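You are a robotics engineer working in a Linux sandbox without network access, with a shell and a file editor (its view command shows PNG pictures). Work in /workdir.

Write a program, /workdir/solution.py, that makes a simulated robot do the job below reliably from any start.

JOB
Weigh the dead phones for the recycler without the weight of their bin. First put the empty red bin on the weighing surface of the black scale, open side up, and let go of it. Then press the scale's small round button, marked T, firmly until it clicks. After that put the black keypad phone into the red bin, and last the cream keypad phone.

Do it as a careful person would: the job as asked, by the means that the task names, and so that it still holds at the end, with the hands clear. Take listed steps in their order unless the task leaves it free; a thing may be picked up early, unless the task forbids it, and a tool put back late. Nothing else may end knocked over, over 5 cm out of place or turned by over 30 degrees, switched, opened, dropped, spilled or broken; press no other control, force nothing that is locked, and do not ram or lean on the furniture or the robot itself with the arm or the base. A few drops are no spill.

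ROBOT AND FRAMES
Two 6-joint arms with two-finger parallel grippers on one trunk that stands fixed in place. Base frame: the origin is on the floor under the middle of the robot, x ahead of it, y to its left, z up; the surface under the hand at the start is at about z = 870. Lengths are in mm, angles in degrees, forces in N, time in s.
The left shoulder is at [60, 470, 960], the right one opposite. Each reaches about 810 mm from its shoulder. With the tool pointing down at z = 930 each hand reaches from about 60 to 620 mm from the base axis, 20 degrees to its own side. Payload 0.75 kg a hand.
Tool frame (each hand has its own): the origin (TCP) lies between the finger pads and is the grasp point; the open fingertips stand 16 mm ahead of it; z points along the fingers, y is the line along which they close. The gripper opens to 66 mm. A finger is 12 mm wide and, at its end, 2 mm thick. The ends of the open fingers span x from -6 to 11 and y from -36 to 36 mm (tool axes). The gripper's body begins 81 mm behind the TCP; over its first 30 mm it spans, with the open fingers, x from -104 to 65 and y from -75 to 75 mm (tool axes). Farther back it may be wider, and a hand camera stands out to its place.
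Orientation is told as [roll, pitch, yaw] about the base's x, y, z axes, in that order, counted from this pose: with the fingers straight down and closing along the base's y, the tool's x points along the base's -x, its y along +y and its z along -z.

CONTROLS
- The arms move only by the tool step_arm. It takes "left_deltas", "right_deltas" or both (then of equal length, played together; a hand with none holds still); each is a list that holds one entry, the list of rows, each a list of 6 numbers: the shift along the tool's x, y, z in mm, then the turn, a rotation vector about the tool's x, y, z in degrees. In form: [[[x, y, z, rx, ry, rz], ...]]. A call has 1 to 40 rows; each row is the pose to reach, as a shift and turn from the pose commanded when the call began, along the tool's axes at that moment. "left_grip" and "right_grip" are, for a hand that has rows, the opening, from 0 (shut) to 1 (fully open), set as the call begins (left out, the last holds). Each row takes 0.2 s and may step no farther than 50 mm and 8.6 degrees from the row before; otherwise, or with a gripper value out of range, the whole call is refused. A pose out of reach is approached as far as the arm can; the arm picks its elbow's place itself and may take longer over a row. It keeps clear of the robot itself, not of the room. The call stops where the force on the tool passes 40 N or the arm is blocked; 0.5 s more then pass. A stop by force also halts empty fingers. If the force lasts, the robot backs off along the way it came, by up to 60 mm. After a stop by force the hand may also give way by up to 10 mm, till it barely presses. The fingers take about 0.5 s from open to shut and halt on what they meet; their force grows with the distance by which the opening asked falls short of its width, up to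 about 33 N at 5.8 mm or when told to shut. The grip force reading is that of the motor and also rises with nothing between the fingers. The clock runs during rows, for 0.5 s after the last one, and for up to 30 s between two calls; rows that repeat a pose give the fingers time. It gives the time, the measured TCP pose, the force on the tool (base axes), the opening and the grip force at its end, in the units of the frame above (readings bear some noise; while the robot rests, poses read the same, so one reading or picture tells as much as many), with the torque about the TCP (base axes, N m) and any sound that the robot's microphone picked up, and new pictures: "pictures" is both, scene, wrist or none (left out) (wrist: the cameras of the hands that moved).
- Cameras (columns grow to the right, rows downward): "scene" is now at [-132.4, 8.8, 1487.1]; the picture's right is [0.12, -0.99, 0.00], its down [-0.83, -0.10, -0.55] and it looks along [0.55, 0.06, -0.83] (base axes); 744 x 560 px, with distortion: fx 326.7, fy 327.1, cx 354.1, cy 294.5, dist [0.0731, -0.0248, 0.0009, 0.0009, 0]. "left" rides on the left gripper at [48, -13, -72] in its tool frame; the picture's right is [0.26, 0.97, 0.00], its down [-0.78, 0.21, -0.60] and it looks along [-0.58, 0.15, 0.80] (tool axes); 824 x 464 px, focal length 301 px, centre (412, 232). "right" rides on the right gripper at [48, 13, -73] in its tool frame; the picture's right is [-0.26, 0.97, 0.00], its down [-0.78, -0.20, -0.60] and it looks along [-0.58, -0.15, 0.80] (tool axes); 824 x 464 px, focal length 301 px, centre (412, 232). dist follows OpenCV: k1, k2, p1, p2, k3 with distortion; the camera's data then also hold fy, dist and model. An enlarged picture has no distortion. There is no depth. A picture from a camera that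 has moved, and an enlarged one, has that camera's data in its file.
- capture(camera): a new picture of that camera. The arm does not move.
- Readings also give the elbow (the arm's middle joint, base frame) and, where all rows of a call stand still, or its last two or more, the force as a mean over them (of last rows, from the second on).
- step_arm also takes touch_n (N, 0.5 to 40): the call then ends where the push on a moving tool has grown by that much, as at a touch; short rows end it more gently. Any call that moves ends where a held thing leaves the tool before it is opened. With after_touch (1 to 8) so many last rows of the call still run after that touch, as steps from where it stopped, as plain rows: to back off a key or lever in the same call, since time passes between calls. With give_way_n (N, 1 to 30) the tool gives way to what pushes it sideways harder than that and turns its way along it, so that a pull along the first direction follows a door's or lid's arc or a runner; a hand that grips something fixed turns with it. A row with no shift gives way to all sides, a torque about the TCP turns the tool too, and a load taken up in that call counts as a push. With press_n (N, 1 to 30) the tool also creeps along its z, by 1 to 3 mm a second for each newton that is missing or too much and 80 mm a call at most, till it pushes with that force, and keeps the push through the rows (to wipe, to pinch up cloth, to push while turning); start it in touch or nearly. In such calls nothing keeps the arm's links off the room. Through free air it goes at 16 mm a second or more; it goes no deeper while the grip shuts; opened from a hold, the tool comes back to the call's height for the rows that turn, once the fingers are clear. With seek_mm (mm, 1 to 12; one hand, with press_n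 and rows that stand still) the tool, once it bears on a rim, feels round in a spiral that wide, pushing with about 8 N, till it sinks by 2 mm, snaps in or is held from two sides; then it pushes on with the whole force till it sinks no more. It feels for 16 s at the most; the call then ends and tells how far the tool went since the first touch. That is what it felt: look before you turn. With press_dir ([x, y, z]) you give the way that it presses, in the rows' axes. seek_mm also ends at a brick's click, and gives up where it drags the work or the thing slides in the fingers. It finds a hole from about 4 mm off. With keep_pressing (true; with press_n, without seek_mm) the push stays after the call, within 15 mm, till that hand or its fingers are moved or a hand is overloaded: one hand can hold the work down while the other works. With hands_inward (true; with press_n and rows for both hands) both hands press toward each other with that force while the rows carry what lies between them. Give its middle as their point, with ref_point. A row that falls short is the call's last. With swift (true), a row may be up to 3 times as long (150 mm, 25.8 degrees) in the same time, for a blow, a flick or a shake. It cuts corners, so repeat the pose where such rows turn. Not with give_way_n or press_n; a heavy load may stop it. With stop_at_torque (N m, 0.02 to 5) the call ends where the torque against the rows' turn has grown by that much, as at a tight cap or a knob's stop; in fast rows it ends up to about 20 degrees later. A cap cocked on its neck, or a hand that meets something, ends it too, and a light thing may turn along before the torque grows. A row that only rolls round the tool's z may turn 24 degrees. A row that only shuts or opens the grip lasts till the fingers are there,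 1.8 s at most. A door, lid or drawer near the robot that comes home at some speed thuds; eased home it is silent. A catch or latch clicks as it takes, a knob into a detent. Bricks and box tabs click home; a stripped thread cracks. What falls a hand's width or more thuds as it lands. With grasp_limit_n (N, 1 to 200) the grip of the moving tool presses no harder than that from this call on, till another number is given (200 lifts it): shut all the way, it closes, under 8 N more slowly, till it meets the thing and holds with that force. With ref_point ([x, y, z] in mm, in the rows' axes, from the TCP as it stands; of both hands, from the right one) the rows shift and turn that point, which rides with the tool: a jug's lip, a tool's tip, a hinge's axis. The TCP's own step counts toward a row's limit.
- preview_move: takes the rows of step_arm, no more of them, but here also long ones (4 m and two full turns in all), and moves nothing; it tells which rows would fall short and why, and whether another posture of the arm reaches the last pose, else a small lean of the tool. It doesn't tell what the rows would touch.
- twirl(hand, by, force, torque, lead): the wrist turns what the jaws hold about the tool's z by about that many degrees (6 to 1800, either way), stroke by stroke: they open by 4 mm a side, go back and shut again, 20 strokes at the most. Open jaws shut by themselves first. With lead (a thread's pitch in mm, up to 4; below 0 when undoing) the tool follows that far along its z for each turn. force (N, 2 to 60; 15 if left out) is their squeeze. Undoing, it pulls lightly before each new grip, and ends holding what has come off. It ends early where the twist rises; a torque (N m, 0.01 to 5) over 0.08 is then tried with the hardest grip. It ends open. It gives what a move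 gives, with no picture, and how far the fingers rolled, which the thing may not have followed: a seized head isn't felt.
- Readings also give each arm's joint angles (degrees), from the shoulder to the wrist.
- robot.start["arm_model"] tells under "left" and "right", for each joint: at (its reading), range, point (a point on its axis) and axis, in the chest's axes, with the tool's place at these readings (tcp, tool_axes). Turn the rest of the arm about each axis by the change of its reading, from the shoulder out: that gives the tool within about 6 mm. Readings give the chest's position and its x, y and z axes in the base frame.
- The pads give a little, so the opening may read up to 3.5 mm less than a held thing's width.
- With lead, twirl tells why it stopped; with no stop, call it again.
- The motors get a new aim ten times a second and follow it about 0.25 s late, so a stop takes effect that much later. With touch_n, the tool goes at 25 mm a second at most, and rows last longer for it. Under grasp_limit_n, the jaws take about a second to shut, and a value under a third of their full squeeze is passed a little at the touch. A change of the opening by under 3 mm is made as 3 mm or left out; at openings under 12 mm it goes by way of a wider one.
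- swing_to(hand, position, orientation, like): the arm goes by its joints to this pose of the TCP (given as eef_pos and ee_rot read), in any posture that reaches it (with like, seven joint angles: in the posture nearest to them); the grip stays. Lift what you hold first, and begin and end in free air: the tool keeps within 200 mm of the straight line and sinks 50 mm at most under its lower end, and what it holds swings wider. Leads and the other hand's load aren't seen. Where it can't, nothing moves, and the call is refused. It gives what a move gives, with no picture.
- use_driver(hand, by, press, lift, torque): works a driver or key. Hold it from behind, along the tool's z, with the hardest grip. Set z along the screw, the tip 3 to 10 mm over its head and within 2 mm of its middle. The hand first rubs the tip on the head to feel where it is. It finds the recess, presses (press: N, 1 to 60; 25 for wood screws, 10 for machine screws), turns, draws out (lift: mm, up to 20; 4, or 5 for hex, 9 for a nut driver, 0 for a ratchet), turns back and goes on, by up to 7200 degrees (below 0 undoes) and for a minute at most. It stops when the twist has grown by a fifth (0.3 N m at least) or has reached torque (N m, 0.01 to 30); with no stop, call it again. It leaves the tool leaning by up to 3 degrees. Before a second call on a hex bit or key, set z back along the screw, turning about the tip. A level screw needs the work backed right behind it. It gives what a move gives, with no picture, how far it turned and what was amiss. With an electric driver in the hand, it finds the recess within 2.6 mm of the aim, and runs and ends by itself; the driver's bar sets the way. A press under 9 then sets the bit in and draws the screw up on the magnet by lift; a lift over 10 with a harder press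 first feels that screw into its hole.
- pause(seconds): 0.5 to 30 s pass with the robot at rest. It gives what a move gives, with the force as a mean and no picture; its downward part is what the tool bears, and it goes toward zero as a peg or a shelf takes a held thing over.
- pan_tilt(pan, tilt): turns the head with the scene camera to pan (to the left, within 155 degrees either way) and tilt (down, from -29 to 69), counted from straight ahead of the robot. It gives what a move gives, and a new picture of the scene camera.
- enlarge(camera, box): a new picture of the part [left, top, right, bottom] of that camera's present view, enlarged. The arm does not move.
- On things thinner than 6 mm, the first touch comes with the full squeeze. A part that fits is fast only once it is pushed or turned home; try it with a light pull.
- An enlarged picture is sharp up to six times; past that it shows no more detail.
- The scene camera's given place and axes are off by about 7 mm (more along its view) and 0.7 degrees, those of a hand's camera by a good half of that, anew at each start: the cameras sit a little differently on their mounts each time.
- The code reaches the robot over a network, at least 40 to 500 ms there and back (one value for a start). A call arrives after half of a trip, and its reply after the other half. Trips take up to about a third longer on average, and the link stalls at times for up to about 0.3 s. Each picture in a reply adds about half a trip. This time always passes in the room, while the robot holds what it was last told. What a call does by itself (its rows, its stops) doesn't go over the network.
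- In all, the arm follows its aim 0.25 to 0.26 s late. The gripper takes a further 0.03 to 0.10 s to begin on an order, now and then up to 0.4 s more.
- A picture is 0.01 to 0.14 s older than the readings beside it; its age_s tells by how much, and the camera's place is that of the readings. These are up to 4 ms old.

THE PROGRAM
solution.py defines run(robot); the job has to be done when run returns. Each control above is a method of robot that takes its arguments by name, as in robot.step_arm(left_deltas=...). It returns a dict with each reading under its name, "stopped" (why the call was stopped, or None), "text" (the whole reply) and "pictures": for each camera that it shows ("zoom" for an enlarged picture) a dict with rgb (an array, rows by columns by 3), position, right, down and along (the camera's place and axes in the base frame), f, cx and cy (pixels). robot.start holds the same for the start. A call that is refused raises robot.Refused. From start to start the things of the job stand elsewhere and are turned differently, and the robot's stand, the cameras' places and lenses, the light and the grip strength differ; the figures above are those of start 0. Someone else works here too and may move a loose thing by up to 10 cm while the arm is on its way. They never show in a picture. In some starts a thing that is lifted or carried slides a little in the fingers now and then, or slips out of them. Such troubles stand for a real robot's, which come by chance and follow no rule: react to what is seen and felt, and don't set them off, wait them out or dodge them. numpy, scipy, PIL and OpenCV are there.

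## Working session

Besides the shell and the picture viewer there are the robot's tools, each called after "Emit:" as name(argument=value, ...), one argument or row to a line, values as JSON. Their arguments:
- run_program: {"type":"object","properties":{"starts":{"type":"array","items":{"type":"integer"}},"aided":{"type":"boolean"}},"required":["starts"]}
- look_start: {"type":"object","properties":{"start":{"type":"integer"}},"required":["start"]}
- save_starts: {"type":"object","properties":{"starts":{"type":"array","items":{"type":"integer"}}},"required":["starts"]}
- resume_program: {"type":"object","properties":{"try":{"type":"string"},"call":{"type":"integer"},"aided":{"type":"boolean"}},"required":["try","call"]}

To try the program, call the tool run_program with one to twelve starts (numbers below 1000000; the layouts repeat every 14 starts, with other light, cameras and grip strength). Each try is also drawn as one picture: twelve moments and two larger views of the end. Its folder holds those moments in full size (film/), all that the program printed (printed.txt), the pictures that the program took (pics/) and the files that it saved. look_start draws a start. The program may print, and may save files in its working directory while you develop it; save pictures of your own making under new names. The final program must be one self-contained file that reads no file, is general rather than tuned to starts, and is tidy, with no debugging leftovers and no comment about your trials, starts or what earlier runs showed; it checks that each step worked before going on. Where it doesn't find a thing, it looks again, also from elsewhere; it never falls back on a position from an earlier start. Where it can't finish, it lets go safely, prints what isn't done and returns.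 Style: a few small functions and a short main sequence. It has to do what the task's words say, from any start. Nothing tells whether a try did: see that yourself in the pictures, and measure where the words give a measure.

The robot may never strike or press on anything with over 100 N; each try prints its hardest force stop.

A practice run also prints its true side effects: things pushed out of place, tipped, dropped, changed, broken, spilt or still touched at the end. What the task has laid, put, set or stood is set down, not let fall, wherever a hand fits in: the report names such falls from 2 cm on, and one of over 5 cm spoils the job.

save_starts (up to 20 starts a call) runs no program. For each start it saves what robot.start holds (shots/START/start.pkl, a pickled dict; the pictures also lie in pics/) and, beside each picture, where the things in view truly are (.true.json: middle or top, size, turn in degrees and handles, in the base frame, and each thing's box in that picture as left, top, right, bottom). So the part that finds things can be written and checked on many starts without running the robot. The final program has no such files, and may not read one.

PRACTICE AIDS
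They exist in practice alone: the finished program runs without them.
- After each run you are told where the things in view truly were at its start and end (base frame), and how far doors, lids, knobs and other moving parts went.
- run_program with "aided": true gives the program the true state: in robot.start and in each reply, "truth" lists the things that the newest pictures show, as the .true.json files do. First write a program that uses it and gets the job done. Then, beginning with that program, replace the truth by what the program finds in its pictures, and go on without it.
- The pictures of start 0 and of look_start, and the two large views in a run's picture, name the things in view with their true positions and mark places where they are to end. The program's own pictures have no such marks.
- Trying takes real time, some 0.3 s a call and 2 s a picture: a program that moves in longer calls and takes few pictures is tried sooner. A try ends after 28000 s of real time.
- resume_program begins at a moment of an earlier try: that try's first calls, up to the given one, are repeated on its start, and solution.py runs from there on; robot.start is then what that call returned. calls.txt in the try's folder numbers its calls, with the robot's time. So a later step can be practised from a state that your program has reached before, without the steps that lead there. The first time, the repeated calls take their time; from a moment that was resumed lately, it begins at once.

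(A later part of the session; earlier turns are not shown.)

Emit:
run_program(
  starts=[15,16,18,19,21,22,23],
  aided=true,
)

```text
start 15: the program ran to its end; ended at 54 s after 27 calls; force stops 0; side effects: none; picture: runs/004_start15/film.png
truly, at the start (base frame, mm): scrap bin middle [509.0, 243.0, 915.0], turned 177.0 degrees; parts scale pan top [482.0, 49.0, 888.0], turned -87.0 degrees; parts scale tare button middle [381.0, -10.0, 889.0], slid to -0.0 (shut 0.0, open 2.0); black keypad phone middle [617.0, -202.0, 877.0], turned 114.0 degrees; cream keypad phone middle [493.0, -150.0, 876.0], turned -54.0 degrees; rubber stamp middle [314.0, -179.0, 909.0], turned 95.0 degrees; parts scale middle [464.0, 48.0, 879.0], turned -87.0 degrees
truly, at the end (base frame, mm): scrap bin middle [458.0, 254.0, 915.0], turned 178.0 degrees; parts scale pan top [482.0, 49.0, 888.0], turned -87.0 degrees; parts scale tare button middle [381.0, -10.0, 889.0], slid to -0.0 (shut 0.0, open 2.0); black keypad phone middle [617.0, -202.0, 877.0], turned 114.0 degrees; cream keypad phone middle [493.0, -150.0, 876.0], turned -54.0 degrees; rubber stamp middle [314.0, -179.0, 909.0], turned 95.0 degrees; parts scale middle [464.0, 48.0, 879.0], turned -87.0 degrees; middle right parts cabinet drawer middle [726.0, -99.0, 1007.0], slid to 0.0 (shut 0.0, open 125.0); top right parts cabinet drawer middle [726.0, -99.0, 1104.0], slid to 0.0 (shut 0.0, open 125.0); bottom right parts cabinet drawer middle [726.0, -99.0, 910.0], slid to 0.0 (shut 0.0, open 125.0); middle third parts cabinet drawer middle [722.0, -2.0, 1007.0], slid to 0.0 (shut 0.0, open 125.0); top third parts cabinet drawer middle [722.0, -2.0, 1104.0], slid to 0.0 (shut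 0.0, open 125.0); bottom third parts cabinet drawer middle [722.0, -2.0, 910.0], slid to 0.0 (shut 0.0, open 125.0); top stock chest drawer middle [474.0, 36.0, 744.0], slid to 0.0 (shut 0.0, open 445.0); middle second parts cabinet drawer middle [717.0, 95.0, 1007.0], slid to 0.0 (shut 0.0, open 125.0); top second parts cabinet drawer middle [717.0, 95.0, 1104.0], slid to 0.0 (shut 0.0, open 125.0)
truly, parts that move: parts scale tare button slides from 0 (shut) to 2 (open) mm: -0 at the start, -0 to -0 on the way, -0 at the end; middle left parts cabinet drawer slides from 0 (shut) to 125 (open) mm: 0 at the start, 0 to 0 on the way, 0 at the end; top left parts cabinet drawer slides from 0 (shut) to 125 (open) mm: 0 at the start, 0 to 0 on the way, 0 at the end; bottom left parts cabinet drawer slides from 0 (shut) to 125 (open) mm: 0 at the start, 0 to 0 on the way, 0 at the end; middle second parts cabinet drawer slides from 0 (shut) to 125 (open) mm: 0 at the start, 0 to 0 on the way, 0 at the end; top second parts cabinet drawer slides from 0 (shut) to 125 (open) mm: 0 at the start, 0 to 0 on the way, 0 at the end; top stock chest drawer slides from 0 (shut) to 445 (open) mm: 0 at the start, 0 to 0 on the way, 0 at the end; bottom second parts cabinet drawer slides from 0 (shut) to 125 (open) mm: 0 at the start, 0 to 0 on the way, 0 at the end
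 2.3 -2.2  5.1] rerr [-0.1  0.  -0.4] F [1.4, -0.6, 6.2] open 65.9 0.1 None
8 left t 16.6 aim [409.1 248.2 990. ] err [ 0.5 -0.7 -4.7] rerr [ 0.   0.2 -0.3] F [5.1, -3.1, 5.3] open 65.9 0.1 None
9 left t 20.7 aim [ 300  200 1060] err [  0.5   0.5 -13.1] rerr [1.3 0.9 0.4] F [2.5, -0.4, -8.3] open 65.9 0.1 None
10 left t 21.9 aim [ 300  200 1060] err [-0.8 -0.3 -0.2] rerr [0.2 0.  0.4] F [1.4, -0.2, -8.6] open 65.9 0.0 None
11 left t 24.3 aim [ 361.   30. 1020.] err [-1.7  3.4 17.3] rerr [-0.8 -0.9  0.5] F [-9.9, 18.6, -6.0] open 65.9 0.1 None
12 left t 25.6 aim [ 361.   30. 1020.] err [ 1.3 -3.3  3. ] rerr [-0.4 -0.5 -0.4] F [-0.6, 0.1, 5.6] open 65.9 0.1 None
13 left t 29.9 aim [ 260  440 1080] err [ 3.9 -1.8 -6. ] rerr [-0.5  0.4 -0.7] F [9.9, -1.7, 5.1] open 65.9 0.1 None
14 right t 33.8 aim [ 351.  -30. 1020.] err [-2.2 -5.1 -0.6] rerr [-0.6 -0.2 -0.2] F [-10.7, -21.9, -8.6] open 65.9 0.0 None
15 right t 35.1 aim [ 351.  -30. 1020.] err [0.1 0.4 0.6] rerr [-0.4 -0.3 -0.1] F [-6.3, -12.5, -2.4] open 65.9 0.1 None
16 right t 36.9 aim [366. -10. 950.] err [1.1 2.4 5.9] rerr [0.8 0.2 0. ] F [3.3, 4.7, 7.7] open 65.9 0.0 None
17 right t 38.1 aim [366. -10. 950.] err [ 0.8  0.6 -1.1] rerr [-0.2 -0.4  0.1] F [3.6, 5.1, 5.7] open 0.0 25.4 None
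18 right t 39.9 aim [ 361.  -30. 1020.] err [ -0.2   1.9 -27.8] rerr [-2.3  1.1 -0.1] F [-2.1, -1.3, -8.6] open 0.0 26.1 None
19 right t 41.6 aim [ 361.  -30. 1020.] err [-0.1  0.7 -0.1] rerr [ 0.1  0.3 -0.2] F [-1.2, -0.9, -9.6] open 65.6 0.1 None
20 right t 43.7 aim [ 483. -150. 1020.] err [-1.6 -2.2 20.1] rerr [ 2.2 -1.  -0.3] F [-24.6, -18.6, -13.2] open 65.6 0.0 None
21 right t 44.9 aim [ 483. -150. 1020.] err [ 2.3 -1.8  4.9] rerr [ 0.6 -0.4  0.1] F [4.8, 3.3, 8.7] open 65.6 0.1 None
22 right t 46.4 aim [ 493. -150.  960.] err [-2.9  1.2  0.7] rerr [-0.1  0.1  0.6] F [5.0, 3.7, 7.3] open 65.6 0.1 None
23 right t 47.6 aim [ 493. -150.  960.] err [-0.8 -0.7 -5.3] rerr [-0.5  0.4  0.2] F [-23.9, -16.8, -6.6] open 65.6 0.1 None
24 right t 49.2 aim [ 493. -150.  925.] err [  1.2  -0.4 -17.7] rerr [-1.3  1.9 -0.3] F [20.4, 16.5, -0.2] open 65.6 0.0 None
25 right t 50.4 aim [ 493. -150.  925.] err [ 0.5 -1.   0. ] rerr [ 0.2 -0.1 -0.3] F [21.4, 15.7, 0.6] open 65.6 0.0 None
26 right t 52.5 aim [ 483. -150. 1020.] err [-1.4 -4.3 18.4] rerr [ 1.4 -1.9  0.1] F [-24.0, -19.7, -13.2] open 65.6 0.1 None
27 right t 53.7 aim [ 483. -150. 1020.] err [-1.5  0.1  0.1] rerr [-0.2 -0.   0.1] F [-25.9, -20.8, -12.7] open 65.6 0.0 None

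start 16: the program ran to its end; ended at 54 s after 35 calls; force stops 0; side effects: none; picture: runs/004_start16/film.png
truly, at the start (base frame, mm): scrap bin middle [432.0, 202.0, 915.0], turned -36.0 degrees; parts scale pan top [456.0, -31.0, 888.0], turned -88.0 degrees; parts scale tare button middle [354.0, -90.0, 889.0], slid to -0.0 (shut 0.0, open 2.0); black keypad phone middle [559.0, -185.0, 877.0], turned 34.0 degrees; cream keypad phone middle [401.0, -240.0, 876.0], turned 29.0 degrees; rubber stamp middle [287.0, -258.0, 909.0], turned 94.0 degrees; parts scale middle [438.0, -31.0, 879.0], turned -88.0 degrees; top second parts cabinet drawer middle [728.0, 59.0, 1104.0], slid to 0.0 (shut 0.0, open 125.0)
truly, at the end (base frame, mm): scrap bin middle [432.0, 202.0, 915.0], turned -36.0 degrees; parts scale pan top [456.0, -31.0, 888.0], turned -88.0 degrees; parts scale tare button middle [354.0, -90.0, 889.0], slid to -0.0 (shut 0.0, open 2.0); black keypad phone middle [559.0, -185.0, 877.0], turned 34.0 degrees; cream keypad phone middle [401.0, -240.0, 876.0], turned 29.0 degrees; middle right parts cabinet drawer middle [736.0, -135.0, 1007.0], slid to 0.0 (shut 0.0, open 125.0); top right parts cabinet drawer middle [736.0, -135.0, 1104.0], slid to 0.0 (shut 0.0, open 125.0); bottom right parts cabinet drawer middle [736.0, -135.0, 910.0], slid to 0.0 (shut 0.0, open 125.0); middle third parts cabinet drawer middle [732.0, -38.0, 1007.0], slid to 0.0 (shut 0.0, open 125.0); parts scale middle [438.0, -31.0, 879.0], turned -88.0 degrees; top third parts cabinet drawer middle [732.0, -38.0, 1104.0], slid to 0.0 (shut 0.0, open 125.0); bottom third parts cabinet drawer middle [732.0, -38.0, 910.0], slid to 0.0 (shut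 0.0, open 125.0); rubber stamp middle [287.0, -258.0, 909.0], turned 94.0 degrees; middle second parts cabinet drawer middle [728.0, 59.0, 1007.0], slid to 0.0 (shut 0.0, open 125.0); top second parts cabinet drawer middle [728.0, 59.0, 1104.0], slid to 0.0 (shut 0.0, open 125.0); bottom second parts cabinet drawer middle [728.0, 59.0, 910.0], slid to 0.0 (shut 0.0, open 125.0)
truly, parts that move: parts scale tare button slides from 0 (shut) to 2 (open) mm: -0 at the start, -0 to -0 on the way, -0 at the end; top second parts cabinet drawer slides from 0 (shut) to 125 (open) mm: 0 at the start, 0 to 0 on the way, 0 at the end; middle left parts cabinet drawer slides from 0 (shut) to 125 (open) mm: 0 at the start, 0 to 0 on the way, 0 at the end; top left parts cabinet drawer slides from 0 (shut) to 125 (open) mm: 0 at the start, 0 to 0 on the way, 0 at the end; bottom left parts cabinet drawer slides from 0 (shut) to 125 (open) mm: 0 at the start, 0 to 0 on the way, 0 at the end; top stock chest drawer slides from 0 (shut) to 445 (open) mm: 0 at the start, 0 to 0 on the way, 0 at the end; middle second parts cabinet drawer slides from 0 (shut) to 125 (open) mm: 0 at the start, 0 to 0 on the way, 0 at the end; bottom second parts cabinet drawer slides from 0 (shut) to 125 (open) mm: 0 at the start, 0 to 0 on the way, 0 at the end
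0.6] rerr [-0.3 -0.5 -0.2] F [-9.4, -14.7, -5.9] open 65.9 0.0 None
16 right t 27.5 aim [339. -90. 950.] err [1.7 1.6 6.1] rerr [ 0.4  0.4 -0.2] F [2.2, 2.3, 6.4] open 65.9 0.1 None
17 right t 28.2 aim [339. -90. 950.] err [ 0.9 -0.1 -3.2] rerr [-0.1 -0.3  0.2] F [3.4, 5.0, 5.2] open 0.0 24.4 None
18 right t 29.5 aim [ 334. -110. 1020.] err [ -0.7   1.2 -23.1] rerr [-2.1  0.9  0. ] F [-1.0, 0.0, -9.1] open 0.0 23.8 None
19 right t 30.7 aim [ 334. -110. 1020.] err [ 0.3 -2.1  0.9] rerr [-0.   0.2  0.1] F [-0.4, -0.8, -9.6] open 65.8 0.0 None
20 right t 34.9 aim [ 391. -240. 1020.] err [-2.  -0.1 14.4] rerr [ 2.3 -0.9 -0.4] F [-13.6, -8.9, -8.6] open 65.8 0.1 None
21 right t 35.7 aim [ 391. -240. 1020.] err [ 0.8 -0.8  1.2] rerr [-0.1 -0.2  0.3] F [-11.6, -8.2, -3.9] open 65.8 0.1 None
22 right t 36.8 aim [ 401. -240.  960.] err [0.5 2.2 2.4] rerr [ 0.1 -0.5  0.3] F [1.9, 1.5, 5.9] open 65.8 0.1 None
23 right t 37.6 aim [ 401. -240.  960.] err [ 1.2  0.6 -1. ] rerr [ 0.2  0.1 -0.3] F [-3.0, -0.9, 2.1] open 65.8 0.0 None
24 right t 38.6 aim [ 401. -240.  925.] err [-0.7 -1.2  1.9] rerr [-0.5  0.1  0.3] F [2.5, 1.2, 6.7] open 65.8 0.1 None
25 right t 39.6 aim [ 401. -240.  925.] err [-0.3 -1.3 -1.8] rerr [-0.1  0.3 -0. ] F [-1.1, -1.0, 5.5] open 65.8 0.2 None
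26 right t 41.0 aim [ 391. -240. 1020.] err [  1.6  -0.8 -18.3] rerr [-0.7  2.  -0.4] F [1.1, -1.5, -9.2] open 65.8 0.1 None
27 right t 41.8 aim [ 391. -240. 1020.] err [-0.1  0.7  0.6] rerr [-0.2  0.2  0.2] F [1.0, 0.6, -9.5] open 65.8 0.0 None
28 right t 47.5 aim [ 549. -185. 1020.] err [-2.  -1.7 20.9] rerr [ 1.2 -1.6  0.1] F [-27.8, -15.7, -12.2] open 65.8 0.0 None
29 right t 48.3 aim [ 549. -185. 1020.] err [1.2 1.3 3.2] rerr [ 0.3 -0.5 -0. ] F [4.6, 1.1, 5.8] open 65.8 0.1 None
30 right t 49.6 aim [ 559. -185.  960.] err [-1.8  0.8  1.9] rerr [-0.  -0.  -0.1] F [-11.8, -5.6, -1.0] open 65.8 0.1 None
31 right t 50.4 aim [ 559. -185.  960.] err [-1.7 -0.2 -3. ] rerr [-0.4  0.5 -0.2] F [-24.4, -13.0, -4.7] open 65.8 0.1 None
32 right t 51.4 aim [ 559. -185.  925.] err [4.  0.1 2.3] rerr [ 0.6 -0.3  0.4] F [5.2, 4.3, 6.7] open 65.8 0.0 None
33 right t 52.1 aim [ 559. -185.  925.] err [ 0.7 -0.6 -6.2] rerr [-0.5  0.3 -0.1] F [11.6, 6.3, 6.6] open 65.8 0.0 None
34 right t 53.6 aim [ 549. -185. 1020.] err [ -1.6   1.6 -23.1] rerr [-1.6  2.4 -0.1] F [-1.5, -0.5, -8.8] open 65.8 0.0 None
35 right t 54.4 aim [ 549. -185. 1020.] err [ 0.6 -1.6  6.2] rerr [ 0.6 -0.6 -0.2] F [27.6, 15.8, 8.9] open 65.8 0.1 None

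start 18: the program ran to its end; ended at 50 s after 35 calls; force stops 0; side effects: none; picture: runs/004_start18/film.png
truly, at the start (base frame, mm): scrap bin middle [502.0, 250.0, 915.0], turned -153.0 degrees; parts scale pan top [479.0, 38.0, 888.0], turned -89.0 degrees; parts scale tare button middle [375.0, -18.0, 889.0], slid to -0.0 (shut 0.0, open 2.0); black keypad phone middle [554.0, -133.0, 877.0], turned -108.0 degrees; cream keypad phone middle [346.0, -90.0, 876.0], turned 91.0 degrees; rubber stamp middle [303.0, -183.0, 909.0], turned 93.0 degrees; parts scale middle [461.0, 38.0, 879.0], turned -89.0 degrees; top left parts cabinet drawer middle [714.0, 187.0, 1104.0], slid to 0.0 (shut 0.0, open 125.0); top second parts cabinet drawer middle [715.0, 90.0, 1104.0], slid to 0.0 (shut 0.0, open 125.0); middle left parts cabinet drawer middle [714.0, 187.0, 1007.0], slid to 0.0 (shut 0.0, open 125.0); middle second parts cabinet drawer middle [715.0, 90.0, 1007.0], slid to 0.0 (shut 0.0, open 125.0); top right parts cabinet drawer middle [717.0, -104.0, 1104.0], slid to 0.0 (shut 0.0, open 125.0); top third parts cabinet drawer middle [716.0, -7.0, 1104.0], slid to 0.0 (shut 0.0, open 125.0)
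truly, at the end (base frame, mm): scrap bin middle [502.0, 250.0, 915.0], turned -153.0 degrees; parts scale pan top [479.0, 38.0, 888.0], turned -89.0 degrees; parts scale tare button middle [375.0, -18.0, 889.0], slid to -0.0 (shut 0.0, open 2.0); black keypad phone middle [554.0, -133.0, 877.0], turned -108.0 degrees; cream keypad phone middle [398.0, -140.0, 876.0], turned 91.0 degrees; middle right parts cabinet drawer middle [717.0, -104.0, 1007.0], slid to 0.0 (shut 0.0, open 125.0); top right parts cabinet drawer middle [717.0, -104.0, 1104.0], slid to 0.0 (shut 0.0, open 125.0); bottom right parts cabinet drawer middle [717.0, -104.0, 910.0], slid to 0.0 (shut 0.0, open 125.0); middle third parts cabinet drawer middle [716.0, -7.0, 1007.0], slid to 0.0 (shut 0.0, open 125.0); top third parts cabinet drawer middle [716.0, -7.0, 1104.0], slid to 0.0 (shut 0.0, open 125.0); parts scale middle [461.0, 38.0, 879.0], turned -89.0 degrees; bottom third parts cabinet drawer middle [716.0, -7.0, 910.0], slid to 0.0 (shut 0.0, open 125.0); rubber stamp middle [303.0, -183.0, 909.0], turned 93.0 degrees; middle second parts cabinet drawer middle [715.0, 90.0, 1007.0], slid to 0.0 (shut 0.0, open 125.0); top second parts cabinet drawer middle [715.0, 90.0, 1104.0], slid to 0.0 (shut 0.0, open 125.0); bottom second parts cabinet drawer middle [715.0, 90.0, 910.0], slid to 0.0 (shut 0.0, open 125.0)
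truly, parts that move: parts scale tare button slides from 0 (shut) to 2 (open) mm: -0 at the start, -0 to -0 on the way, -0 at the end; top left parts cabinet drawer slides from 0 (shut) to 125 (open) mm: 0 at the start, 0 to 0 on the way, 0 at the end; top second parts cabinet drawer slides from 0 (shut) to 125 (open) mm: 0 at the start, 0 to 0 on the way, 0 at the end; middle left parts cabinet drawer slides from 0 (shut) to 125 (open) mm: 0 at the start, 0 to 0 on the way, 0 at the end; middle second parts cabinet drawer slides from 0 (shut) to 125 (open) mm: 0 at the start, 0 to 0 on the way, 0 at the end; top right parts cabinet drawer slides from 0 (shut) to 125 (open) mm: 0 at the start, 0 to 0 on the way, 0 at the end; top third parts cabinet drawer slides from 0 (shut) to 125 (open) mm: 0 at the start, 0 to 0 on the way, 0 at the end; bottom left parts cabinet drawer slides from 0 (shut) to 125 (open) mm: 0 at the start, 0 to 0 on the way, 0 at the end
1  1.9  1.3] rerr [-0.2 -0.4  0.1] F [-11.4, -18.5, -7.5] open 65.9 0.1 None
16 right t 28.1 aim [360. -18. 950.] err [ 0.2 -0.7  3.9] rerr [0.5 0.  0.3] F [1.0, 2.3, 6.5] open 65.9 0.1 None
17 right t 29.4 aim [360. -18. 950.] err [ 1.3 -1.7 -2.9] rerr [-0.4  0.1 -0.3] F [-10.2, -18.2, -4.9] open 0.0 21.2 None
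18 right t 30.7 aim [ 355.  -38. 1020.] err [  1.9   5.1 -19.3] rerr [-1.9  0.6 -0.2] F [0.0, 0.7, -7.4] open 0.0 20.4 None
19 right t 32.0 aim [ 355.  -38. 1020.] err [-0.4 -0.1  4.2] rerr [ 0.3  0.1 -0.2] F [11.4, 23.4, 6.4] open 65.7 0.1 None
20 right t 33.3 aim [ 336.  -90. 1020.] err [ 0.6 -0.7  0.1] rerr [ 0.6 -0.4  0.2] F [11.4, 15.9, 2.4] open 65.7 0.1 None
21 right t 34.1 aim [ 336.  -90. 1020.] err [-1.2 -3.7  0.7] rerr [-0.   0.4  0.2] F [-3.0, -5.5, -7.9] open 65.7 0.0 None
22 right t 35.3 aim [346. -90. 960.] err [-1.6  1.6 17.2] rerr [ 1.3 -0.8 -0.1] F [0.5, 2.5, 6.9] open 65.7 0.0 None
23 right t 36.2 aim [346. -90. 960.] err [1.3 0.1 1.3] rerr [ 0.1 -0.4 -0.1] F [0.7, 3.1, 5.6] open 65.7 0.1 None
24 right t 37.3 aim [346. -90. 925.] err [  2.1  -2.2 -15.7] rerr [-1.6  1.6 -0.1] F [10.4, 13.2, -0.7] open 65.7 0.1 None
25 right t 38.1 aim [346. -90. 925.] err [-0.9 -2.  -2.5] rerr [-0.3 -0.1 -0.2] F [12.1, 15.1, 0.1] open 65.7 0.1 None
26 right t 39.6 aim [ 336.  -90. 1020.] err [-4.5  1.2  6.4] rerr [ 0.7 -0.9  0.2] F [-6.5, -8.5, -6.8] open 65.7 0.0 None
27 right t 40.4 aim [ 336.  -90. 1020.] err [-0.1 -0.7  7.6] rerr [ 1.  -0.5  0.1] F [-12.0, -15.0, -7.1] open 65.7 0.1 None
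28 right t 42.6 aim [ 544. -133. 1020.] err [ 0.6 -0.3 -3.8] rerr [-0.5  0.5  0.4] F [-23.1, -14.9, -9.4] open 65.7 0.0 None
29 right t 43.6 aim [ 544. -133. 1020.] err [ 1.4  1.4 -4.6] rerr [ 0.1  0.7 -0. ] F [9.5, 6.2, 6.2] open 65.7 0.1 None
30 right t 44.6 aim [ 554. -133.  960.] err [-0.8  0.3 11.3] rerr [ 0.9 -0.8 -0.3] F [3.1, 3.2, 5.1] open 65.7 0.0 None
31 right t 45.4 aim [ 554. -133.  960.] err [ 0.1 -0.7 -4. ] rerr [-0.2 -0.  -0. ] F [-9.9, -6.6, 0.0] open 65.7 0.1 None
32 right t 46.5 aim [ 554. -133.  925.] err [ 4.9 -6.4  1.7] rerr [ 0.2  0.  -2. ] F [-24.3, -20.6, -2.9] open 65.7 0.0 None
33 right t 47.3 aim [ 554. -133.  925.] err [ 4.2 -7.3 -4.7] rerr [-0.5  0.2 -2.1] F [16.2, 5.1, 8.8] open 65.7 0.0 None
34 right t 48.8 aim [ 544. -133. 1020.] err [ -6.3  14.  -26.7] rerr [-1.6  1.8  3.8] F [0.5, 1.8, -7.2] open 65.7 0.0 None
35 right t 49.9 aim [ 544. -133. 1020.] err [-0.4 -0.3  2.6] rerr [0.3 0.4 0.6] F [4.5, 3.3, -4.5] open 65.7 0.2 None

start 19: the program ran to its end; ended at 58 s after 35 calls; force stops 0; side effects: none; picture: runs/004_start19/film.png
truly, at the start (base frame, mm): scrap bin middle [327.0, 296.0, 915.0], turned -82.0 degrees; parts scale pan top [463.0, 105.0, 888.0], turned -85.0 degrees; parts scale tare button middle [364.0, 41.0, 889.0], slid to -0.0 (shut 0.0, open 2.0); black keypad phone middle [532.0, -162.0, 877.0], turned -64.0 degrees; cream keypad phone middle [280.0, -24.0, 876.0], turned 33.0 degrees; parts scale middle [445.0, 104.0, 879.0], turned -85.0 degrees; top left parts cabinet drawer middle [687.0, 257.0, 1104.0], slid to 0.0 (shut 0.0, open 125.0); top second parts cabinet drawer middle [696.0, 161.0, 1104.0], slid to 0.0 (shut 0.0, open 125.0); middle left parts cabinet drawer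 middle [687.0, 257.0, 1007.0], slid to 0.0 (shut 0.0, open 125.0); rubber stamp middle [306.0, -130.0, 909.0], turned 97.0 degrees; middle second parts cabinet drawer middle [696.0, 161.0, 1007.0], slid to 0.0 (shut 0.0, open 125.0); top third parts cabinet drawer middle [705.0, 64.0, 1104.0], slid to 0.0 (shut 0.0, open 125.0)
truly, at the end (base frame, mm): scrap bin middle [327.0, 296.0, 915.0], turned -82.0 degrees; parts scale pan top [463.0, 105.0, 888.0], turned -85.0 degrees; parts scale tare button middle [364.0, 41.0, 889.0], slid to -0.0 (shut 0.0, open 2.0); black keypad phone middle [525.0, -74.0, 877.0], turned -59.0 degrees; cream keypad phone middle [280.0, -24.0, 876.0], turned 33.0 degrees; middle right parts cabinet drawer middle [714.0, -33.0, 1007.0], slid to 0.0 (shut 0.0, open 125.0); top right parts cabinet drawer middle [714.0, -33.0, 1104.0], slid to 0.0 (shut 0.0, open 125.0); rubber stamp middle [306.0, -130.0, 909.0], turned 97.0 degrees; bottom right parts cabinet drawer middle [714.0, -33.0, 910.0], slid to 0.0 (shut 0.0, open 125.0); middle third parts cabinet drawer middle [705.0, 64.0, 1007.0], slid to 0.0 (shut 0.0, open 125.0); top third parts cabinet drawer middle [705.0, 64.0, 1104.0], slid to 0.0 (shut 0.0, open 125.0); parts scale middle [445.0, 104.0, 879.0], turned -85.0 degrees; bottom third parts cabinet drawer middle [705.0, 64.0, 910.0], slid to 0.0 (shut 0.0, open 125.0); middle second parts cabinet drawer middle [696.0, 161.0, 1007.0], slid to 0.0 (shut 0.0, open 125.0); top second parts cabinet drawer middle [696.0, 161.0, 1104.0], slid to 0.0 (shut 0.0, open 125.0); top stock chest drawer middle [456.0, 90.0, 744.0], slid to 0.0 (shut 0.0, open 445.0)
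truly, parts that move: parts scale tare button slides from 0 (shut) to 2 (open) mm: -0 at the start, -0 to -0 on the way, -0 at the end; top left parts cabinet drawer slides from 0 (shut) to 125 (open) mm: 0 at the start, 0 to 0 on the way, 0 at the end; top second parts cabinet drawer slides from 0 (shut) to 125 (open) mm: 0 at the start, 0 to 0 on the way, 0 at the end; middle left parts cabinet drawer slides from 0 (shut) to 125 (open) mm: 0 at the start, 0 to 0 on the way, 0 at the end; middle second parts cabinet drawer slides from 0 (shut) to 125 (open) mm: 0 at the start, 0 to 0 on the way, 0 at the end; top third parts cabinet drawer slides from 0 (shut) to 125 (open) mm: 0 at the start, 0 to 0 on the way, 0 at the end; bottom left parts cabinet drawer slides from 0 (shut) to 125 (open) mm: 0 at the start, 0 to 0 on the way, 0 at the end; top stock chest drawer slides from 0 (shut) to 445 (open) mm: 0 at the start, 0 to 0 on the way, 0 at the end
 -0.3  0.2] F [7.0, 15.8, 7.0] open 66.1 0.0 None
16 right t 28.8 aim [349.  41. 950.] err [-2.2  0.6  8.2] rerr [ 1.1 -0.   0.3] F [-5.0, -10.9, -0.1] open 66.1 0.2 None
17 right t 30.5 aim [349.  41. 950.] err [-0.8  0.  -3. ] rerr [-0.3  0.1 -0.3] F [-7.0, -16.9, -2.4] open 0.0 25.2 None
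18 right t 32.1 aim [ 344.   21. 1020.] err [  0.1   3.4 -25.3] rerr [-2.2  0.7 -0. ] F [-1.9, -0.5, -7.2] open 0.0 25.4 None
19 right t 33.6 aim [ 344.   21. 1020.] err [-0.8  0.1  1.6] rerr [ 0.1  0.1 -0. ] F [-0.6, -1.7, -8.3] open 65.8 0.1 None
20 right t 36.3 aim [ 270.  -24. 1020.] err [ 1.  -1.5  6.5] rerr [ 0.5 -0.5  0.7] F [10.1, 23.3, 6.6] open 65.8 0.0 None
21 right t 37.4 aim [ 270.  -24. 1020.] err [-0.4 -1.   4.5] rerr [ 0.5 -0.  -0.3] F [6.8, 16.6, 6.2] open 65.8 0.1 None
22 right t 38.8 aim [280. -24. 960.] err [-0.5  0.5 15.1] rerr [ 1.7 -0.7 -0.4] F [0.4, 2.4, 6.3] open 65.8 0.1 None
23 right t 39.9 aim [280. -24. 960.] err [ 1.  -0.5 -2. ] rerr [-0.1  0.1 -0. ] F [-2.9, -3.3, 2.2] open 65.8 0.1 None
24 right t 41.3 aim [280. -24. 925.] err [ 0.4 -2.4 -3.2] rerr [-0.3  0.1 -0.2] F [-7.2, -18.9, -3.5] open 65.8 0.0 None
25 right t 42.4 aim [280. -24. 925.] err [ 1.  -1.2 -1.8] rerr [-0.3 -0.1 -0. ] F [-7.5, -18.9, -3.9] open 65.8 0.0 None
26 right t 44.2 aim [ 270.  -24. 1020.] err [  0.3   3.2 -17.9] rerr [-1.9  0.5  0.4] F [-1.1, -0.3, -8.0] open 65.8 0.0 None
27 right t 45.3 aim [ 270.  -24. 1020.] err [0.3 1.4 2.5] rerr [ 0.3  0.2 -0. ] F [8.0, 17.9, 3.7] open 65.8 0.0 None
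28 right t 48.5 aim [ 522. -162. 1020.] err [-2.7 -2.6 15. ] rerr [ 1.8 -0.2 -0.4] F [-23.6, -15.9, -11.2] open 65.8 0.0 None
29 right t 49.6 aim [ 522. -162. 1020.] err [ 2.  -1.7  5.6] rerr [ 0.7 -0.6  0. ] F [5.1, 1.8, 7.9] open 65.8 0.1 None
30 right t 51.0 aim [ 532. -162.  960.] err [-3.   0.4 -3.5] rerr [-0.4  0.5  0.1] F [-14.1, -8.7, -0.6] open 65.8 0.1 None
31 right t 52.0 aim [ 532. -162.  960.] err [ 0.9  0.7 -2. ] rerr [-0.3  0.4 -0. ] F [-24.8, -15.8, -7.0] open 65.8 0.1 None
32 right t 53.5 aim [ 532. -162.  925.] err [  0.2  -2.6 -18.3] rerr [-1.   1.5  0.1] F [21.6, 14.1, -0.1] open 65.8 0.1 None
33 right t 54.5 aim [ 532. -162.  925.] err [-0.3 -0.3 -0.2] rerr [ 0.2 -0.4  0.1] F [22.6, 13.9, 1.4] open 65.8 0.2 None
34 right t 56.4 aim [ 522. -162. 1020.] err [-1.6 -0.8 16.6] rerr [ 1.1 -1.7 -0. ] F [-22.8, -15.3, -10.9] open 65.8 0.0 None
35 right t 57.6 aim [ 522. -162. 1020.] err [-0.1  0.2  2.5] rerr [ 0.1 -0.3  0.1] F [-17.8, -12.9, -6.5] open 65.8 0.0 None

start 21: the program ran to its end; ended at 47 s after 35 calls; force stops 0; side effects: none; picture: runs/004_start21/film.png
truly, at the start (base frame, mm): scrap bin middle [412.0, 328.0, 915.0], turned -169.0 degrees; parts scale pan top [474.0, 133.0, 888.0], turned -90.0 degrees; parts scale tare button middle [371.0, 77.0, 889.0], slid to -0.0 (shut 0.0, open 2.0); black keypad phone middle [531.0, -149.0, 877.0], turned -79.0 degrees; cream keypad phone middle [398.0, -9.0, 876.0], turned 104.0 degrees; parts scale middle [456.0, 133.0, 879.0], turned -90.0 degrees; rubber stamp middle [298.0, -89.0, 909.0], turned 92.0 degrees; top left parts cabinet drawer middle [710.0, 249.0, 1104.0], slid to 0.0 (shut 0.0, open 125.0); top second parts cabinet drawer middle [711.0,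 152.0, 1104.0], slid to 0.0 (shut 0.0, open 125.0)
truly, at the end (base frame, mm): scrap bin middle [412.0, 328.0, 915.0], turned -169.0 degrees; parts scale pan top [474.0, 133.0, 888.0], turned -90.0 degrees; parts scale tare button middle [371.0, 77.0, 889.0], slid to -0.0 (shut 0.0, open 2.0); black keypad phone middle [531.0, -149.0, 877.0], turned -79.0 degrees; cream keypad phone middle [398.0, -9.0, 876.0], turned 104.0 degrees; middle right parts cabinet drawer middle [713.0, -42.0, 1007.0], slid to 0.0 (shut 0.0, open 125.0); top right parts cabinet drawer middle [713.0, -42.0, 1104.0], slid to 0.0 (shut 0.0, open 125.0); bottom right parts cabinet drawer middle [713.0, -42.0, 910.0], slid to 0.0 (shut 0.0, open 125.0); rubber stamp middle [298.0, -89.0, 909.0], turned 92.0 degrees; middle third parts cabinet drawer middle [712.0, 55.0, 1007.0], slid to 0.0 (shut 0.0, open 125.0); top third parts cabinet drawer middle [712.0, 55.0, 1104.0], slid to 0.0 (shut 0.0, open 125.0); bottom third parts cabinet drawer middle [712.0, 55.0, 910.0], slid to 0.0 (shut 0.0, open 125.0); parts scale middle [456.0, 133.0, 879.0], turned -90.0 degrees; middle second parts cabinet drawer middle [711.0, 152.0, 1007.0], slid to 0.0 (shut 0.0, open 125.0); top second parts cabinet drawer middle [711.0, 152.0, 1104.0], slid to 0.0 (shut 0.0, open 125.0); bottom second parts cabinet drawer middle [711.0, 152.0, 910.0], slid to 0.0 (shut 0.0, open 125.0)
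truly, parts that move: parts scale tare button slides from 0 (shut) to 2 (open) mm: -0 at the start, -0 to -0 on the way, -0 at the end; top left parts cabinet drawer slides from 0 (shut) to 125 (open) mm: 0 at the start, 0 to 0 on the way, 0 at the end; top second parts cabinet drawer slides from 0 (shut) to 125 (open) mm: 0 at the start, 0 to 0 on the way, 0 at the end; top stock chest drawer slides from 0 (shut) to 445 (open) mm: 0 at the start, 0 to 0 on the way, 0 at the end; middle left parts cabinet drawer slides from 0 (shut) to 125 (open) mm: 0 at the start, 0 to 0 on the way, 0 at the end; bottom left parts cabinet drawer slides from 0 (shut) to 125 (open) mm: 0 at the start, 0 to 0 on the way, 0 at the end; middle second parts cabinet drawer slides from 0 (shut) to 125 (open) mm: 0 at the start, 0 to 0 on the way, 0 at the end; bottom second parts cabinet drawer slides from 0 (shut) to 125 (open) mm: 0 at the start, 0 to 0 on the way, 0 at the end
err [-0.6 -0.4 -0. ] F [-3.5, -6.7, -0.2] open 66.0 0.1 None
16 right t 26.5 aim [356.  77. 950.] err [-1.6  1.4  4.8] rerr [0.5 0.4 0.5] F [-4.3, -11.1, 0.1] open 66.0 0.1 None
17 right t 27.8 aim [356.  77. 950.] err [ 0.3  1.6 -0.4] rerr [ 0.1 -0.3 -0.3] F [-1.1, -5.3, 2.2] open 0.0 20.8 None
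18 right t 29.1 aim [ 351.   57. 1020.] err [ -0.1   2.9 -24.8] rerr [-1.7  0.7  0. ] F [7.5, 15.0, -0.7] open 0.0 21.6 None
19 right t 30.1 aim [ 351.   57. 1020.] err [ 0.2 -0.9 -2.6] rerr [-0.5  0.5 -0. ] F [-0.5, -0.3, -6.9] open 66.0 0.0 None
20 right t 31.5 aim [ 388.   -9. 1020.] err [-0.2 -0.6 11.8] rerr [ 1.2 -0.4 -0.2] F [0.1, 1.3, -2.6] open 66.0 0.1 None
21 right t 32.3 aim [ 388.   -9. 1020.] err [ 0.2 -1.7  8.9] rerr [ 0.8 -0.4  0.2] F [7.1, 10.5, 7.0] open 66.0 0.0 None
22 right t 33.5 aim [398.  -9. 960.] err [-1.7  0.7  7.3] rerr [ 0.5 -0.4  0.1] F [2.4, 3.0, 6.2] open 66.0 0.0 None
23 right t 34.3 aim [398.  -9. 960.] err [-0.2  0.1 -1.2] rerr [-0.1  0.   0. ] F [3.1, 3.8, 5.9] open 66.0 0.0 None
24 right t 35.4 aim [398.  -9. 925.] err [  1.   -2.2 -23.9] rerr [-1.9  1.9 -0. ] F [17.0, 24.0, 0.6] open 66.0 0.1 None
25 right t 36.2 aim [398.  -9. 925.] err [ 0.3  0.  -0.6] rerr [-0.1 -0.5 -0. ] F [12.9, 18.7, 0.0] open 66.0 0.0 None
26 right t 37.7 aim [ 388.   -9. 1020.] err [-1.8 -1.4 -0.8] rerr [ 0.1 -0.5 -0.3] F [-0.4, -0.8, -7.4] open 66.0 0.0 None
27 right t 38.5 aim [ 388.   -9. 1020.] err [-2.  -1.2 15.3] rerr [ 1.4 -0.4  0. ] F [-11.8, -16.0, -10.3] open 66.0 0.1 None
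28 right t 40.5 aim [ 521. -149. 1020.] err [0.8 2.  4.9] rerr [ 0.8  0.1 -0. ] F [-22.9, -15.4, -10.6] open 66.0 0.1 None
29 right t 41.3 aim [ 521. -149. 1020.] err [ 2.2 -1.2 -4.5] rerr [-0.4  0.4 -0.3] F [10.1, 7.3, 5.3] open 66.0 0.1 None
30 right t 42.3 aim [ 531. -149.  960.] err [-2.2 -0.2  7.1] rerr [ 0.2 -0.6  0.6] F [-14.4, -9.9, -2.0] open 66.0 0.0 None
31 right t 43.1 aim [ 531. -149.  960.] err [ 0.9  1.1 -2.1] rerr [-0.1 -0.1  0.3] F [-24.8, -15.5, -6.7] open 66.0 0.0 None
32 right t 44.2 aim [ 531. -149.  925.] err [ -0.2  -2.5 -20. ] rerr [-1.3  2.3 -0.1] F [23.4, 15.2, 0.4] open 66.0 0.0 None
33 right t 45.0 aim [ 531. -149.  925.] err [-0.2  0.1  0.5] rerr [ 0.3 -0.3 -0.2] F [21.5, 15.2, 1.6] open 66.0 0.1 None
34 right t 46.5 aim [ 521. -149. 1020.] err [-1.8  1.1  0.6] rerr [-0.2 -0.6 -0.3] F [-5.6, -2.8, -6.7] open 66.0 0.0 None
35 right t 47.3 aim [ 521. -149. 1020.] err [-1.  -1.1 13.2] rerr [ 0.6 -1.   0.1] F [-18.4, -11.5, -10.2] open 66.0 0.0 None

start 22: the program ran to its end; ended at 55 s after 35 calls; force stops 1, the hardest at 49 N; side effects: none; picture: runs/004_start22/film.png
truly, at the start (base frame, mm): scrap bin middle [509.0, 198.0, 915.0], turned -35.0 degrees; parts scale pan top [425.0, -8.0, 888.0], turned -95.0 degrees; parts scale tare button middle [317.0, -53.0, 889.0], slid to -0.0 (shut 0.0, open 2.0); black keypad phone middle [494.0, -181.0, 877.0], turned 108.0 degrees; cream keypad phone middle [256.0, -144.0, 876.0], turned 80.0 degrees; rubber stamp middle [228.0, -211.0, 909.0], turned 87.0 degrees; parts scale middle [407.0, -7.0, 879.0], turned -95.0 degrees; top right parts cabinet drawer middle [688.0, -149.0, 1104.0], slid to 0.0 (shut 0.0, open 125.0); top third parts cabinet drawer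 middle [697.0, -52.0, 1104.0], slid to 0.0 (shut 0.0, open 125.0); middle right parts cabinet drawer middle [688.0, -149.0, 1007.0], slid to 0.0 (shut 0.0, open 125.0)
truly, at the end (base frame, mm): scrap bin middle [509.0, 198.0, 915.0], turned -35.0 degrees; parts scale pan top [425.0, -8.0, 888.0], turned -95.0 degrees; parts scale tare button middle [317.0, -53.0, 889.0], slid to -0.0 (shut 0.0, open 2.0); black keypad phone middle [494.0, -181.0, 877.0], turned 108.0 degrees; cream keypad phone middle [256.0, -144.0, 876.0], turned 80.0 degrees; middle right parts cabinet drawer middle [688.0, -149.0, 1007.0], slid to 0.0 (shut 0.0, open 125.0); top right parts cabinet drawer middle [688.0, -149.0, 1104.0], slid to -0.0 (shut 0.0, open 125.0); bottom right parts cabinet drawer middle [688.0, -149.0, 910.0], slid to 0.0 (shut 0.0, open 125.0); parts scale middle [407.0, -7.0, 879.0], turned -95.0 degrees; middle third parts cabinet drawer middle [697.0, -52.0, 1007.0], slid to 0.0 (shut 0.0, open 125.0); top third parts cabinet drawer middle [697.0, -52.0, 1104.0], slid to 0.0 (shut 0.0, open 125.0); bottom third parts cabinet drawer middle [697.0, -52.0, 910.0], slid to 0.0 (shut 0.0, open 125.0); rubber stamp middle [228.0, -211.0, 909.0], turned 87.0 degrees; middle second parts cabinet drawer middle [705.0, 45.0, 1007.0], slid to 0.0 (shut 0.0, open 125.0); top second parts cabinet drawer middle [705.0, 45.0, 1104.0], slid to 0.0 (shut 0.0, open 125.0); bottom second parts cabinet drawer middle [705.0, 45.0, 910.0], slid to 0.0 (shut 0.0, open 125.0)
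truly, parts that move: parts scale tare button slides from 0 (shut) to 2 (open) mm: -0 at the start, -0 to -0 on the way, -0 at the end; top right parts cabinet drawer slides from 0 (shut) to 125 (open) mm: 0 at the start, 0 to 0 on the way, -0 at the end; top third parts cabinet drawer slides from 0 (shut) to 125 (open) mm: 0 at the start, 0 to 0 on the way, 0 at the end; middle right parts cabinet drawer slides from 0 (shut) to 125 (open) mm: 0 at the start, 0 to 0 on the way, 0 at the end; middle left parts cabinet drawer slides from 0 (shut) to 125 (open) mm: 0 at the start, 0 to 0 on the way, 0 at the end; top left parts cabinet drawer slides from 0 (shut) to 125 (open) mm: 0 at the start, 0 to 0 on the way, 0 at the end; bottom left parts cabinet drawer slides from 0 (shut) to 125 (open) mm: 0 at the start, 0 to 0 on the way, 0 at the end; middle second parts cabinet drawer slides from 0 (shut) to 125 (open) mm: 0 at the start, 0 to 0 on the way, 0 at the end
.2 -0.2] F [1.8, 2.2, 5.1] open 66.0 0.0 None
17 right t 31.2 aim [302. -53. 950.] err [0.2 1.  0.6] rerr [ 0.1 -0.3  0.1] F [1.1, 2.3, 6.3] open 0.0 23.8 None
18 right t 32.7 aim [ 297.  -73. 1020.] err [ -0.6   0.6 -21.3] rerr [-2.1  0.8  0.1] F [-0.2, 0.2, -7.4] open 0.0 24.7 None
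19 right t 34.1 aim [ 297.  -73. 1020.] err [0.1 0.7 1.2] rerr [-0.1  0.1 -0.1] F [0.1, -0.6, -9.1] open 66.0 0.1 None
20 right t 35.5 aim [ 246. -144. 1020.] err [2.7 1.4 6.1] rerr [ 1.2 -0.7  0.3] F [6.7, 12.7, 1.9] open 66.0 0.1 None
21 right t 36.4 aim [ 246. -144. 1020.] err [-0.3 -2.7  2.2] rerr [ 0.3  0.  -0.2] F [7.2, 10.0, 3.9] open 66.0 0.1 None
22 right t 37.8 aim [ 256. -144.  960.] err [-2.5 -0.2  8.3] rerr [ 0.7 -0.1 -0.2] F [0.1, 1.8, 5.7] open 66.0 0.0 None
23 right t 38.8 aim [ 256. -144.  960.] err [-0.1  0.8 -0.7] rerr [ 0.4 -0.1 -0.1] F [1.0, 1.4, 6.2] open 66.0 0.0 None
24 right t 40.0 aim [ 256. -144.  925.] err [1.7 0.6 1.1] rerr [-0.2  0.5  0. ] F [0.8, 2.2, 5.3] open 66.0 0.1 None
25 right t 41.0 aim [ 256. -144.  925.] err [-0.1 -1.  -4.6] rerr [-0.4 -0.1  0. ] F [3.1, 4.3, 4.5] open 66.0 0.0 None
26 right t 42.6 aim [ 246. -144. 1020.] err [ -0.3   0.  -12.1] rerr [-1.6  0.3 -0. ] F [0.4, 0.4, -8.1] open 66.0 0.1 None
27 right t 43.6 aim [ 246. -144. 1020.] err [-0.9 -0.4  0.2] rerr [-0.1  0.   0. ] F [-0.5, 1.4, -8.6] open 66.0 0.0 None
28 right t 46.1 aim [ 484. -181. 1020.] err [-2.   0.6 11.4] rerr [ 1.5 -0.1 -0.1] F [-18.7, -12.8, -8.7] open 66.0 0.1 None
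29 right t 47.2 aim [ 484. -181. 1020.] err [1.7 0.  3.3] rerr [ 0.6 -0.   0.2] F [-4.4, -3.4, 1.6] open 66.0 0.1 None
30 right t 48.6 aim [ 494. -181.  960.] err [ 2.3  5.7 44.2] rerr [ 2.8 -5.5  0.3] F [0.5, 5.7, 36.8] open 66.0 0.1 None
31 right t 49.8 aim [ 494. -181.  960.] err [-1.3  6.9 43.5] rerr [ 2.7 -4.9 -0.2] F [-9.9, -5.8, -1.8] open 66.0 0.1 stopped in row 2 (right hand): the force on the tool passed its limit at 49 N (the readings are from after the stop); the commanded pose is now the measured one
32 right t 51.2 aim [ 494. -181.  925.] err [ 3.1 -0.4  3.3] rerr [-0.  -0.2  0.9] F [7.0, 5.6, 3.7] open 66.0 0.1 None
33 right t 52.2 aim [ 494. -181.  925.] err [ 1.3 -1.4 -3.5] rerr [-0.2 -0.2 -0.4] F [-2.5, -1.7, -2.0] open 66.0 0.0 None
34 right t 53.8 aim [ 484. -181. 1020.] err [-1.8  0.1  3.2] rerr [ 0.3 -0.9  0. ] F [-18.6, -12.6, -7.9] open 66.0 0.0 None
35 right t 54.8 aim [ 484. -181. 1020.] err [0.1 0.1 0.7] rerr [ 0.1  0.  -0.1] F [-19.6, -13.4, -9.7] open 66.0 0.0 None

start 23: the program ran to its end; ended at 55 s after 35 calls; force stops 2, the hardest at 40 N; side effects: none; picture: runs/004_start23/film.png
truly, at the start (base frame, mm): scrap bin middle [404.0, 170.0, 915.0], turned -1.0 degrees; parts scale pan top [440.0, -45.0, 888.0], turned -92.0 degrees; parts scale tare button middle [334.0, -96.0, 889.0], slid to -0.0 (shut 0.0, open 2.0); black keypad phone middle [523.0, -281.0, 877.0], turned -177.0 degrees; cream keypad phone middle [407.0, -303.0, 876.0], turned -92.0 degrees; rubber stamp middle [254.0, -258.0, 909.0], turned 90.0 degrees; parts scale middle [422.0, -44.0, 879.0], turned -92.0 degrees; top left parts cabinet drawer middle [682.0, 74.0, 1104.0], slid to 0.0 (shut 0.0, open 125.0); top second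 parts cabinet drawer middle [679.0, -23.0, 1104.0], slid to 0.0 (shut 0.0, open 125.0); top third parts cabinet drawer middle [675.0, -120.0, 1104.0], slid to 0.0 (shut 0.0, open 125.0); top right parts cabinet drawer middle [671.0, -217.0, 1104.0], slid to 0.0 (shut 0.0, open 125.0); middle left parts cabinet drawer middle [682.0, 74.0, 1007.0], slid to 0.0 (shut 0.0, open 125.0); middle second parts cabinet drawer middle [679.0, -23.0, 1007.0], slid to 0.0 (shut 0.0, open 125.0); middle third parts cabinet drawer middle [675.0, -120.0, 1007.0], slid to 0.0 (shut 0.0, open 125.0); middle right parts cabinet drawer middle [671.0, -217.0, 1007.0], slid to 0.0 (shut 0.0, open 125.0); top stock chest drawer middle [431.0, -63.0, 744.0], slid to 0.0 (shut 0.0, open 445.0)
truly, at the end (base frame, mm): scrap bin middle [404.0, 170.0, 915.0], turned -1.0 degrees; parts scale pan top [440.0, -45.0, 888.0], turned -92.0 degrees; parts scale tare button middle [334.0, -96.0, 889.0], slid to -0.0 (shut 0.0, open 2.0); black keypad phone middle [523.0, -281.0, 877.0], turned -177.0 degrees; cream keypad phone middle [407.0, -303.0, 876.0], turned -92.0 degrees; middle right parts cabinet drawer middle [671.0, -217.0, 1007.0], slid to 0.0 (shut 0.0, open 125.0); bottom right parts cabinet drawer middle [671.0, -217.0, 910.0], slid to 0.0 (shut 0.0, open 125.0); top right parts cabinet drawer middle [671.0, -217.0, 1104.0], slid to 0.0 (shut 0.0, open 125.0); middle third parts cabinet drawer middle [675.0, -120.0, 1007.0], slid to 0.0 (shut 0.0, open 125.0); bottom third parts cabinet drawer middle [675.0, -120.0, 910.0], slid to 0.0 (shut 0.0, open 125.0); top third parts cabinet drawer middle [675.0, -120.0, 1104.0], slid to 0.0 (shut 0.0, open 125.0); rubber stamp middle [254.0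, -258.0, 909.0], turned 90.0 degrees; parts scale middle [422.0, -44.0, 879.0], turned -92.0 degrees; middle second parts cabinet drawer middle [679.0, -23.0, 1007.0], slid to 0.0 (shut 0.0, open 125.0); bottom second parts cabinet drawer middle [679.0, -23.0, 910.0], slid to 0.0 (shut 0.0, open 125.0); top second parts cabinet drawer middle [679.0, -23.0, 1104.0], slid to 0.0 (shut 0.0, open 125.0)
truly, parts that move: parts scale tare button slides from 0 (shut) to 2 (open) mm: -0 at the start, -0 to -0 on the way, -0 at the end; top left parts cabinet drawer slides from 0 (shut) to 125 (open) mm: 0 at the start, 0 to 0 on the way, 0 at the end; top second parts cabinet drawer slides from 0 (shut) to 125 (open) mm: 0 at the start, 0 to 0 on the way, 0 at the end; top third parts cabinet drawer slides from 0 (shut) to 125 (open) mm: 0 at the start, 0 to 0 on the way, 0 at the end; top right parts cabinet drawer slides from 0 (shut) to 125 (open) mm: 0 at the start, 0 to 0 on the way, 0 at the end; middle left parts cabinet drawer slides from 0 (shut) to 125 (open) mm: 0 at the start, 0 to 0 on the way, 0 at the end; middle second parts cabinet drawer slides from 0 (shut) to 125 (open) mm: 0 at the start, 0 to 0 on the way, 0 at the end; middle third parts cabinet drawer slides from 0 (shut) to 125 (open) mm: 0 at the start, 0 to 0 on the way, 0 at the end
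aim [ 314. -116. 1020.] err [ -2.4   1.1 -21.2] rerr [-2.3  1.2  0. ] F [-0.1, -0.4, -8.2] open 0.0 25.2 None
19 right t 34.6 aim [ 314. -116. 1020.] err [ 0.2 -1.3  0.7] rerr [ 0.   0.2 -0.1] F [0.3, 3.2, -6.3] open 65.8 0.0 None
20 right t 36.7 aim [ 397. -303. 1020.] err [1.2 0.5 4.2] rerr [ 1.7 -0.4  0.1] F [-7.8, -3.6, -8.2] open 65.8 0.0 None
21 right t 37.5 aim [ 397. -303. 1020.] err [ 0.5 -1.6  5.4] rerr [ 0.6 -0.4 -0.1] F [-8.9, -5.6, -5.9] open 65.8 0.0 None
22 right t 38.7 aim [ 407. -303.  960.] err [2.3 2.9 6.8] rerr [ 0.3 -0.6  0. ] F [1.9, 0.1, 7.0] open 65.8 0.0 None
23 right t 39.6 aim [ 407. -303.  960.] err [-0.7  0.1 -1.2] rerr [ 0.   0.  -0.1] F [1.6, 1.9, 6.4] open 65.8 0.0 None
24 right t 40.7 aim [ 407. -303.  925.] err [ -1.   -1.3 -11.7] rerr [-0.9  2.2  0. ] F [14.4, 7.6, -1.9] open 65.8 0.0 None
25 right t 41.5 aim [ 407. -303.  925.] err [ 0.6 -0.7 -1.5] rerr [-0.  -0.2 -0. ] F [15.6, 7.5, -0.9] open 65.8 0.0 None
26 right t 43.0 aim [ 397. -303. 1020.] err [-2.1 -0.3 -4.2] rerr [-0.5 -0.2  0.3] F [-0.5, 0.4, -8.2] open 65.8 0.0 None
27 right t 43.8 aim [ 397. -303. 1020.] err [-0.9  0.1  3.4] rerr [ 0.2 -0.   0.1] F [-4.0, -0.6, -9.0] open 65.8 0.0 None
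28 right t 47.2 aim [ 513. -281. 1020.] err [-3.3 -1.3 10.4] rerr [ 0.9 -1.  -0.4] F [-20.9, -8.7, -9.3] open 65.8 0.0 None
29 right t 48.0 aim [ 513. -281. 1020.] err [ 0.9 -1.2  1.5] rerr [ 0.2 -0.1 -0. ] F [-23.0, -10.3, -9.3] open 65.8 0.0 None
30 right t 49.2 aim [ 523. -281.  960.] err [-1.4  7.4 20.1] rerr [ 0.7 -1.5 -0. ] F [-11.8, -0.9, 18.5] open 65.8 0.0 None
31 right t 50.3 aim [ 523. -281.  960.] err [-2.3  8.7 15. ] rerr [ 0.6 -1.3 -0.1] F [4.5, 3.6, 4.6] open 65.8 0.0 stopped in row 1 (right hand): the force on the tool passed its limit at 40 N (the readings are from after the stop); the commanded pose is now the measured one
32 right t 51.5 aim [ 523. -281.  925.] err [-3.2  9.3 12.6] rerr [ 0.5 -1.1  2.4] F [3.4, 6.8, 9.2] open 65.8 0.1 None
33 right t 52.3 aim [ 523. -281.  925.] err [-2.8  9.4 12.1] rerr [ 0.8 -1.1  2.4] F [-10.9, 6.7, 15.4] open 65.8 0.0 None
34 right t 53.6 aim [ 513. -281. 1020.] err [  2.2  -5.5 -71.4] rerr [ 4.3  3.6 -0.2] F [11.4, 2.8, 4.3] open 65.8 0.0 stopped in row 3 (right hand): the force on the tool passed its limit at 40 N (the readings are from after the stop); the commanded pose is now the measured one
35 right t 54.9 aim [ 513. -281. 1020.] err [ -1.   -0.2 -17.1] rerr [-0.1  2.2  0.4] F [-0.3, 0.0, -8.7] open 65.8 0.1 None
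```

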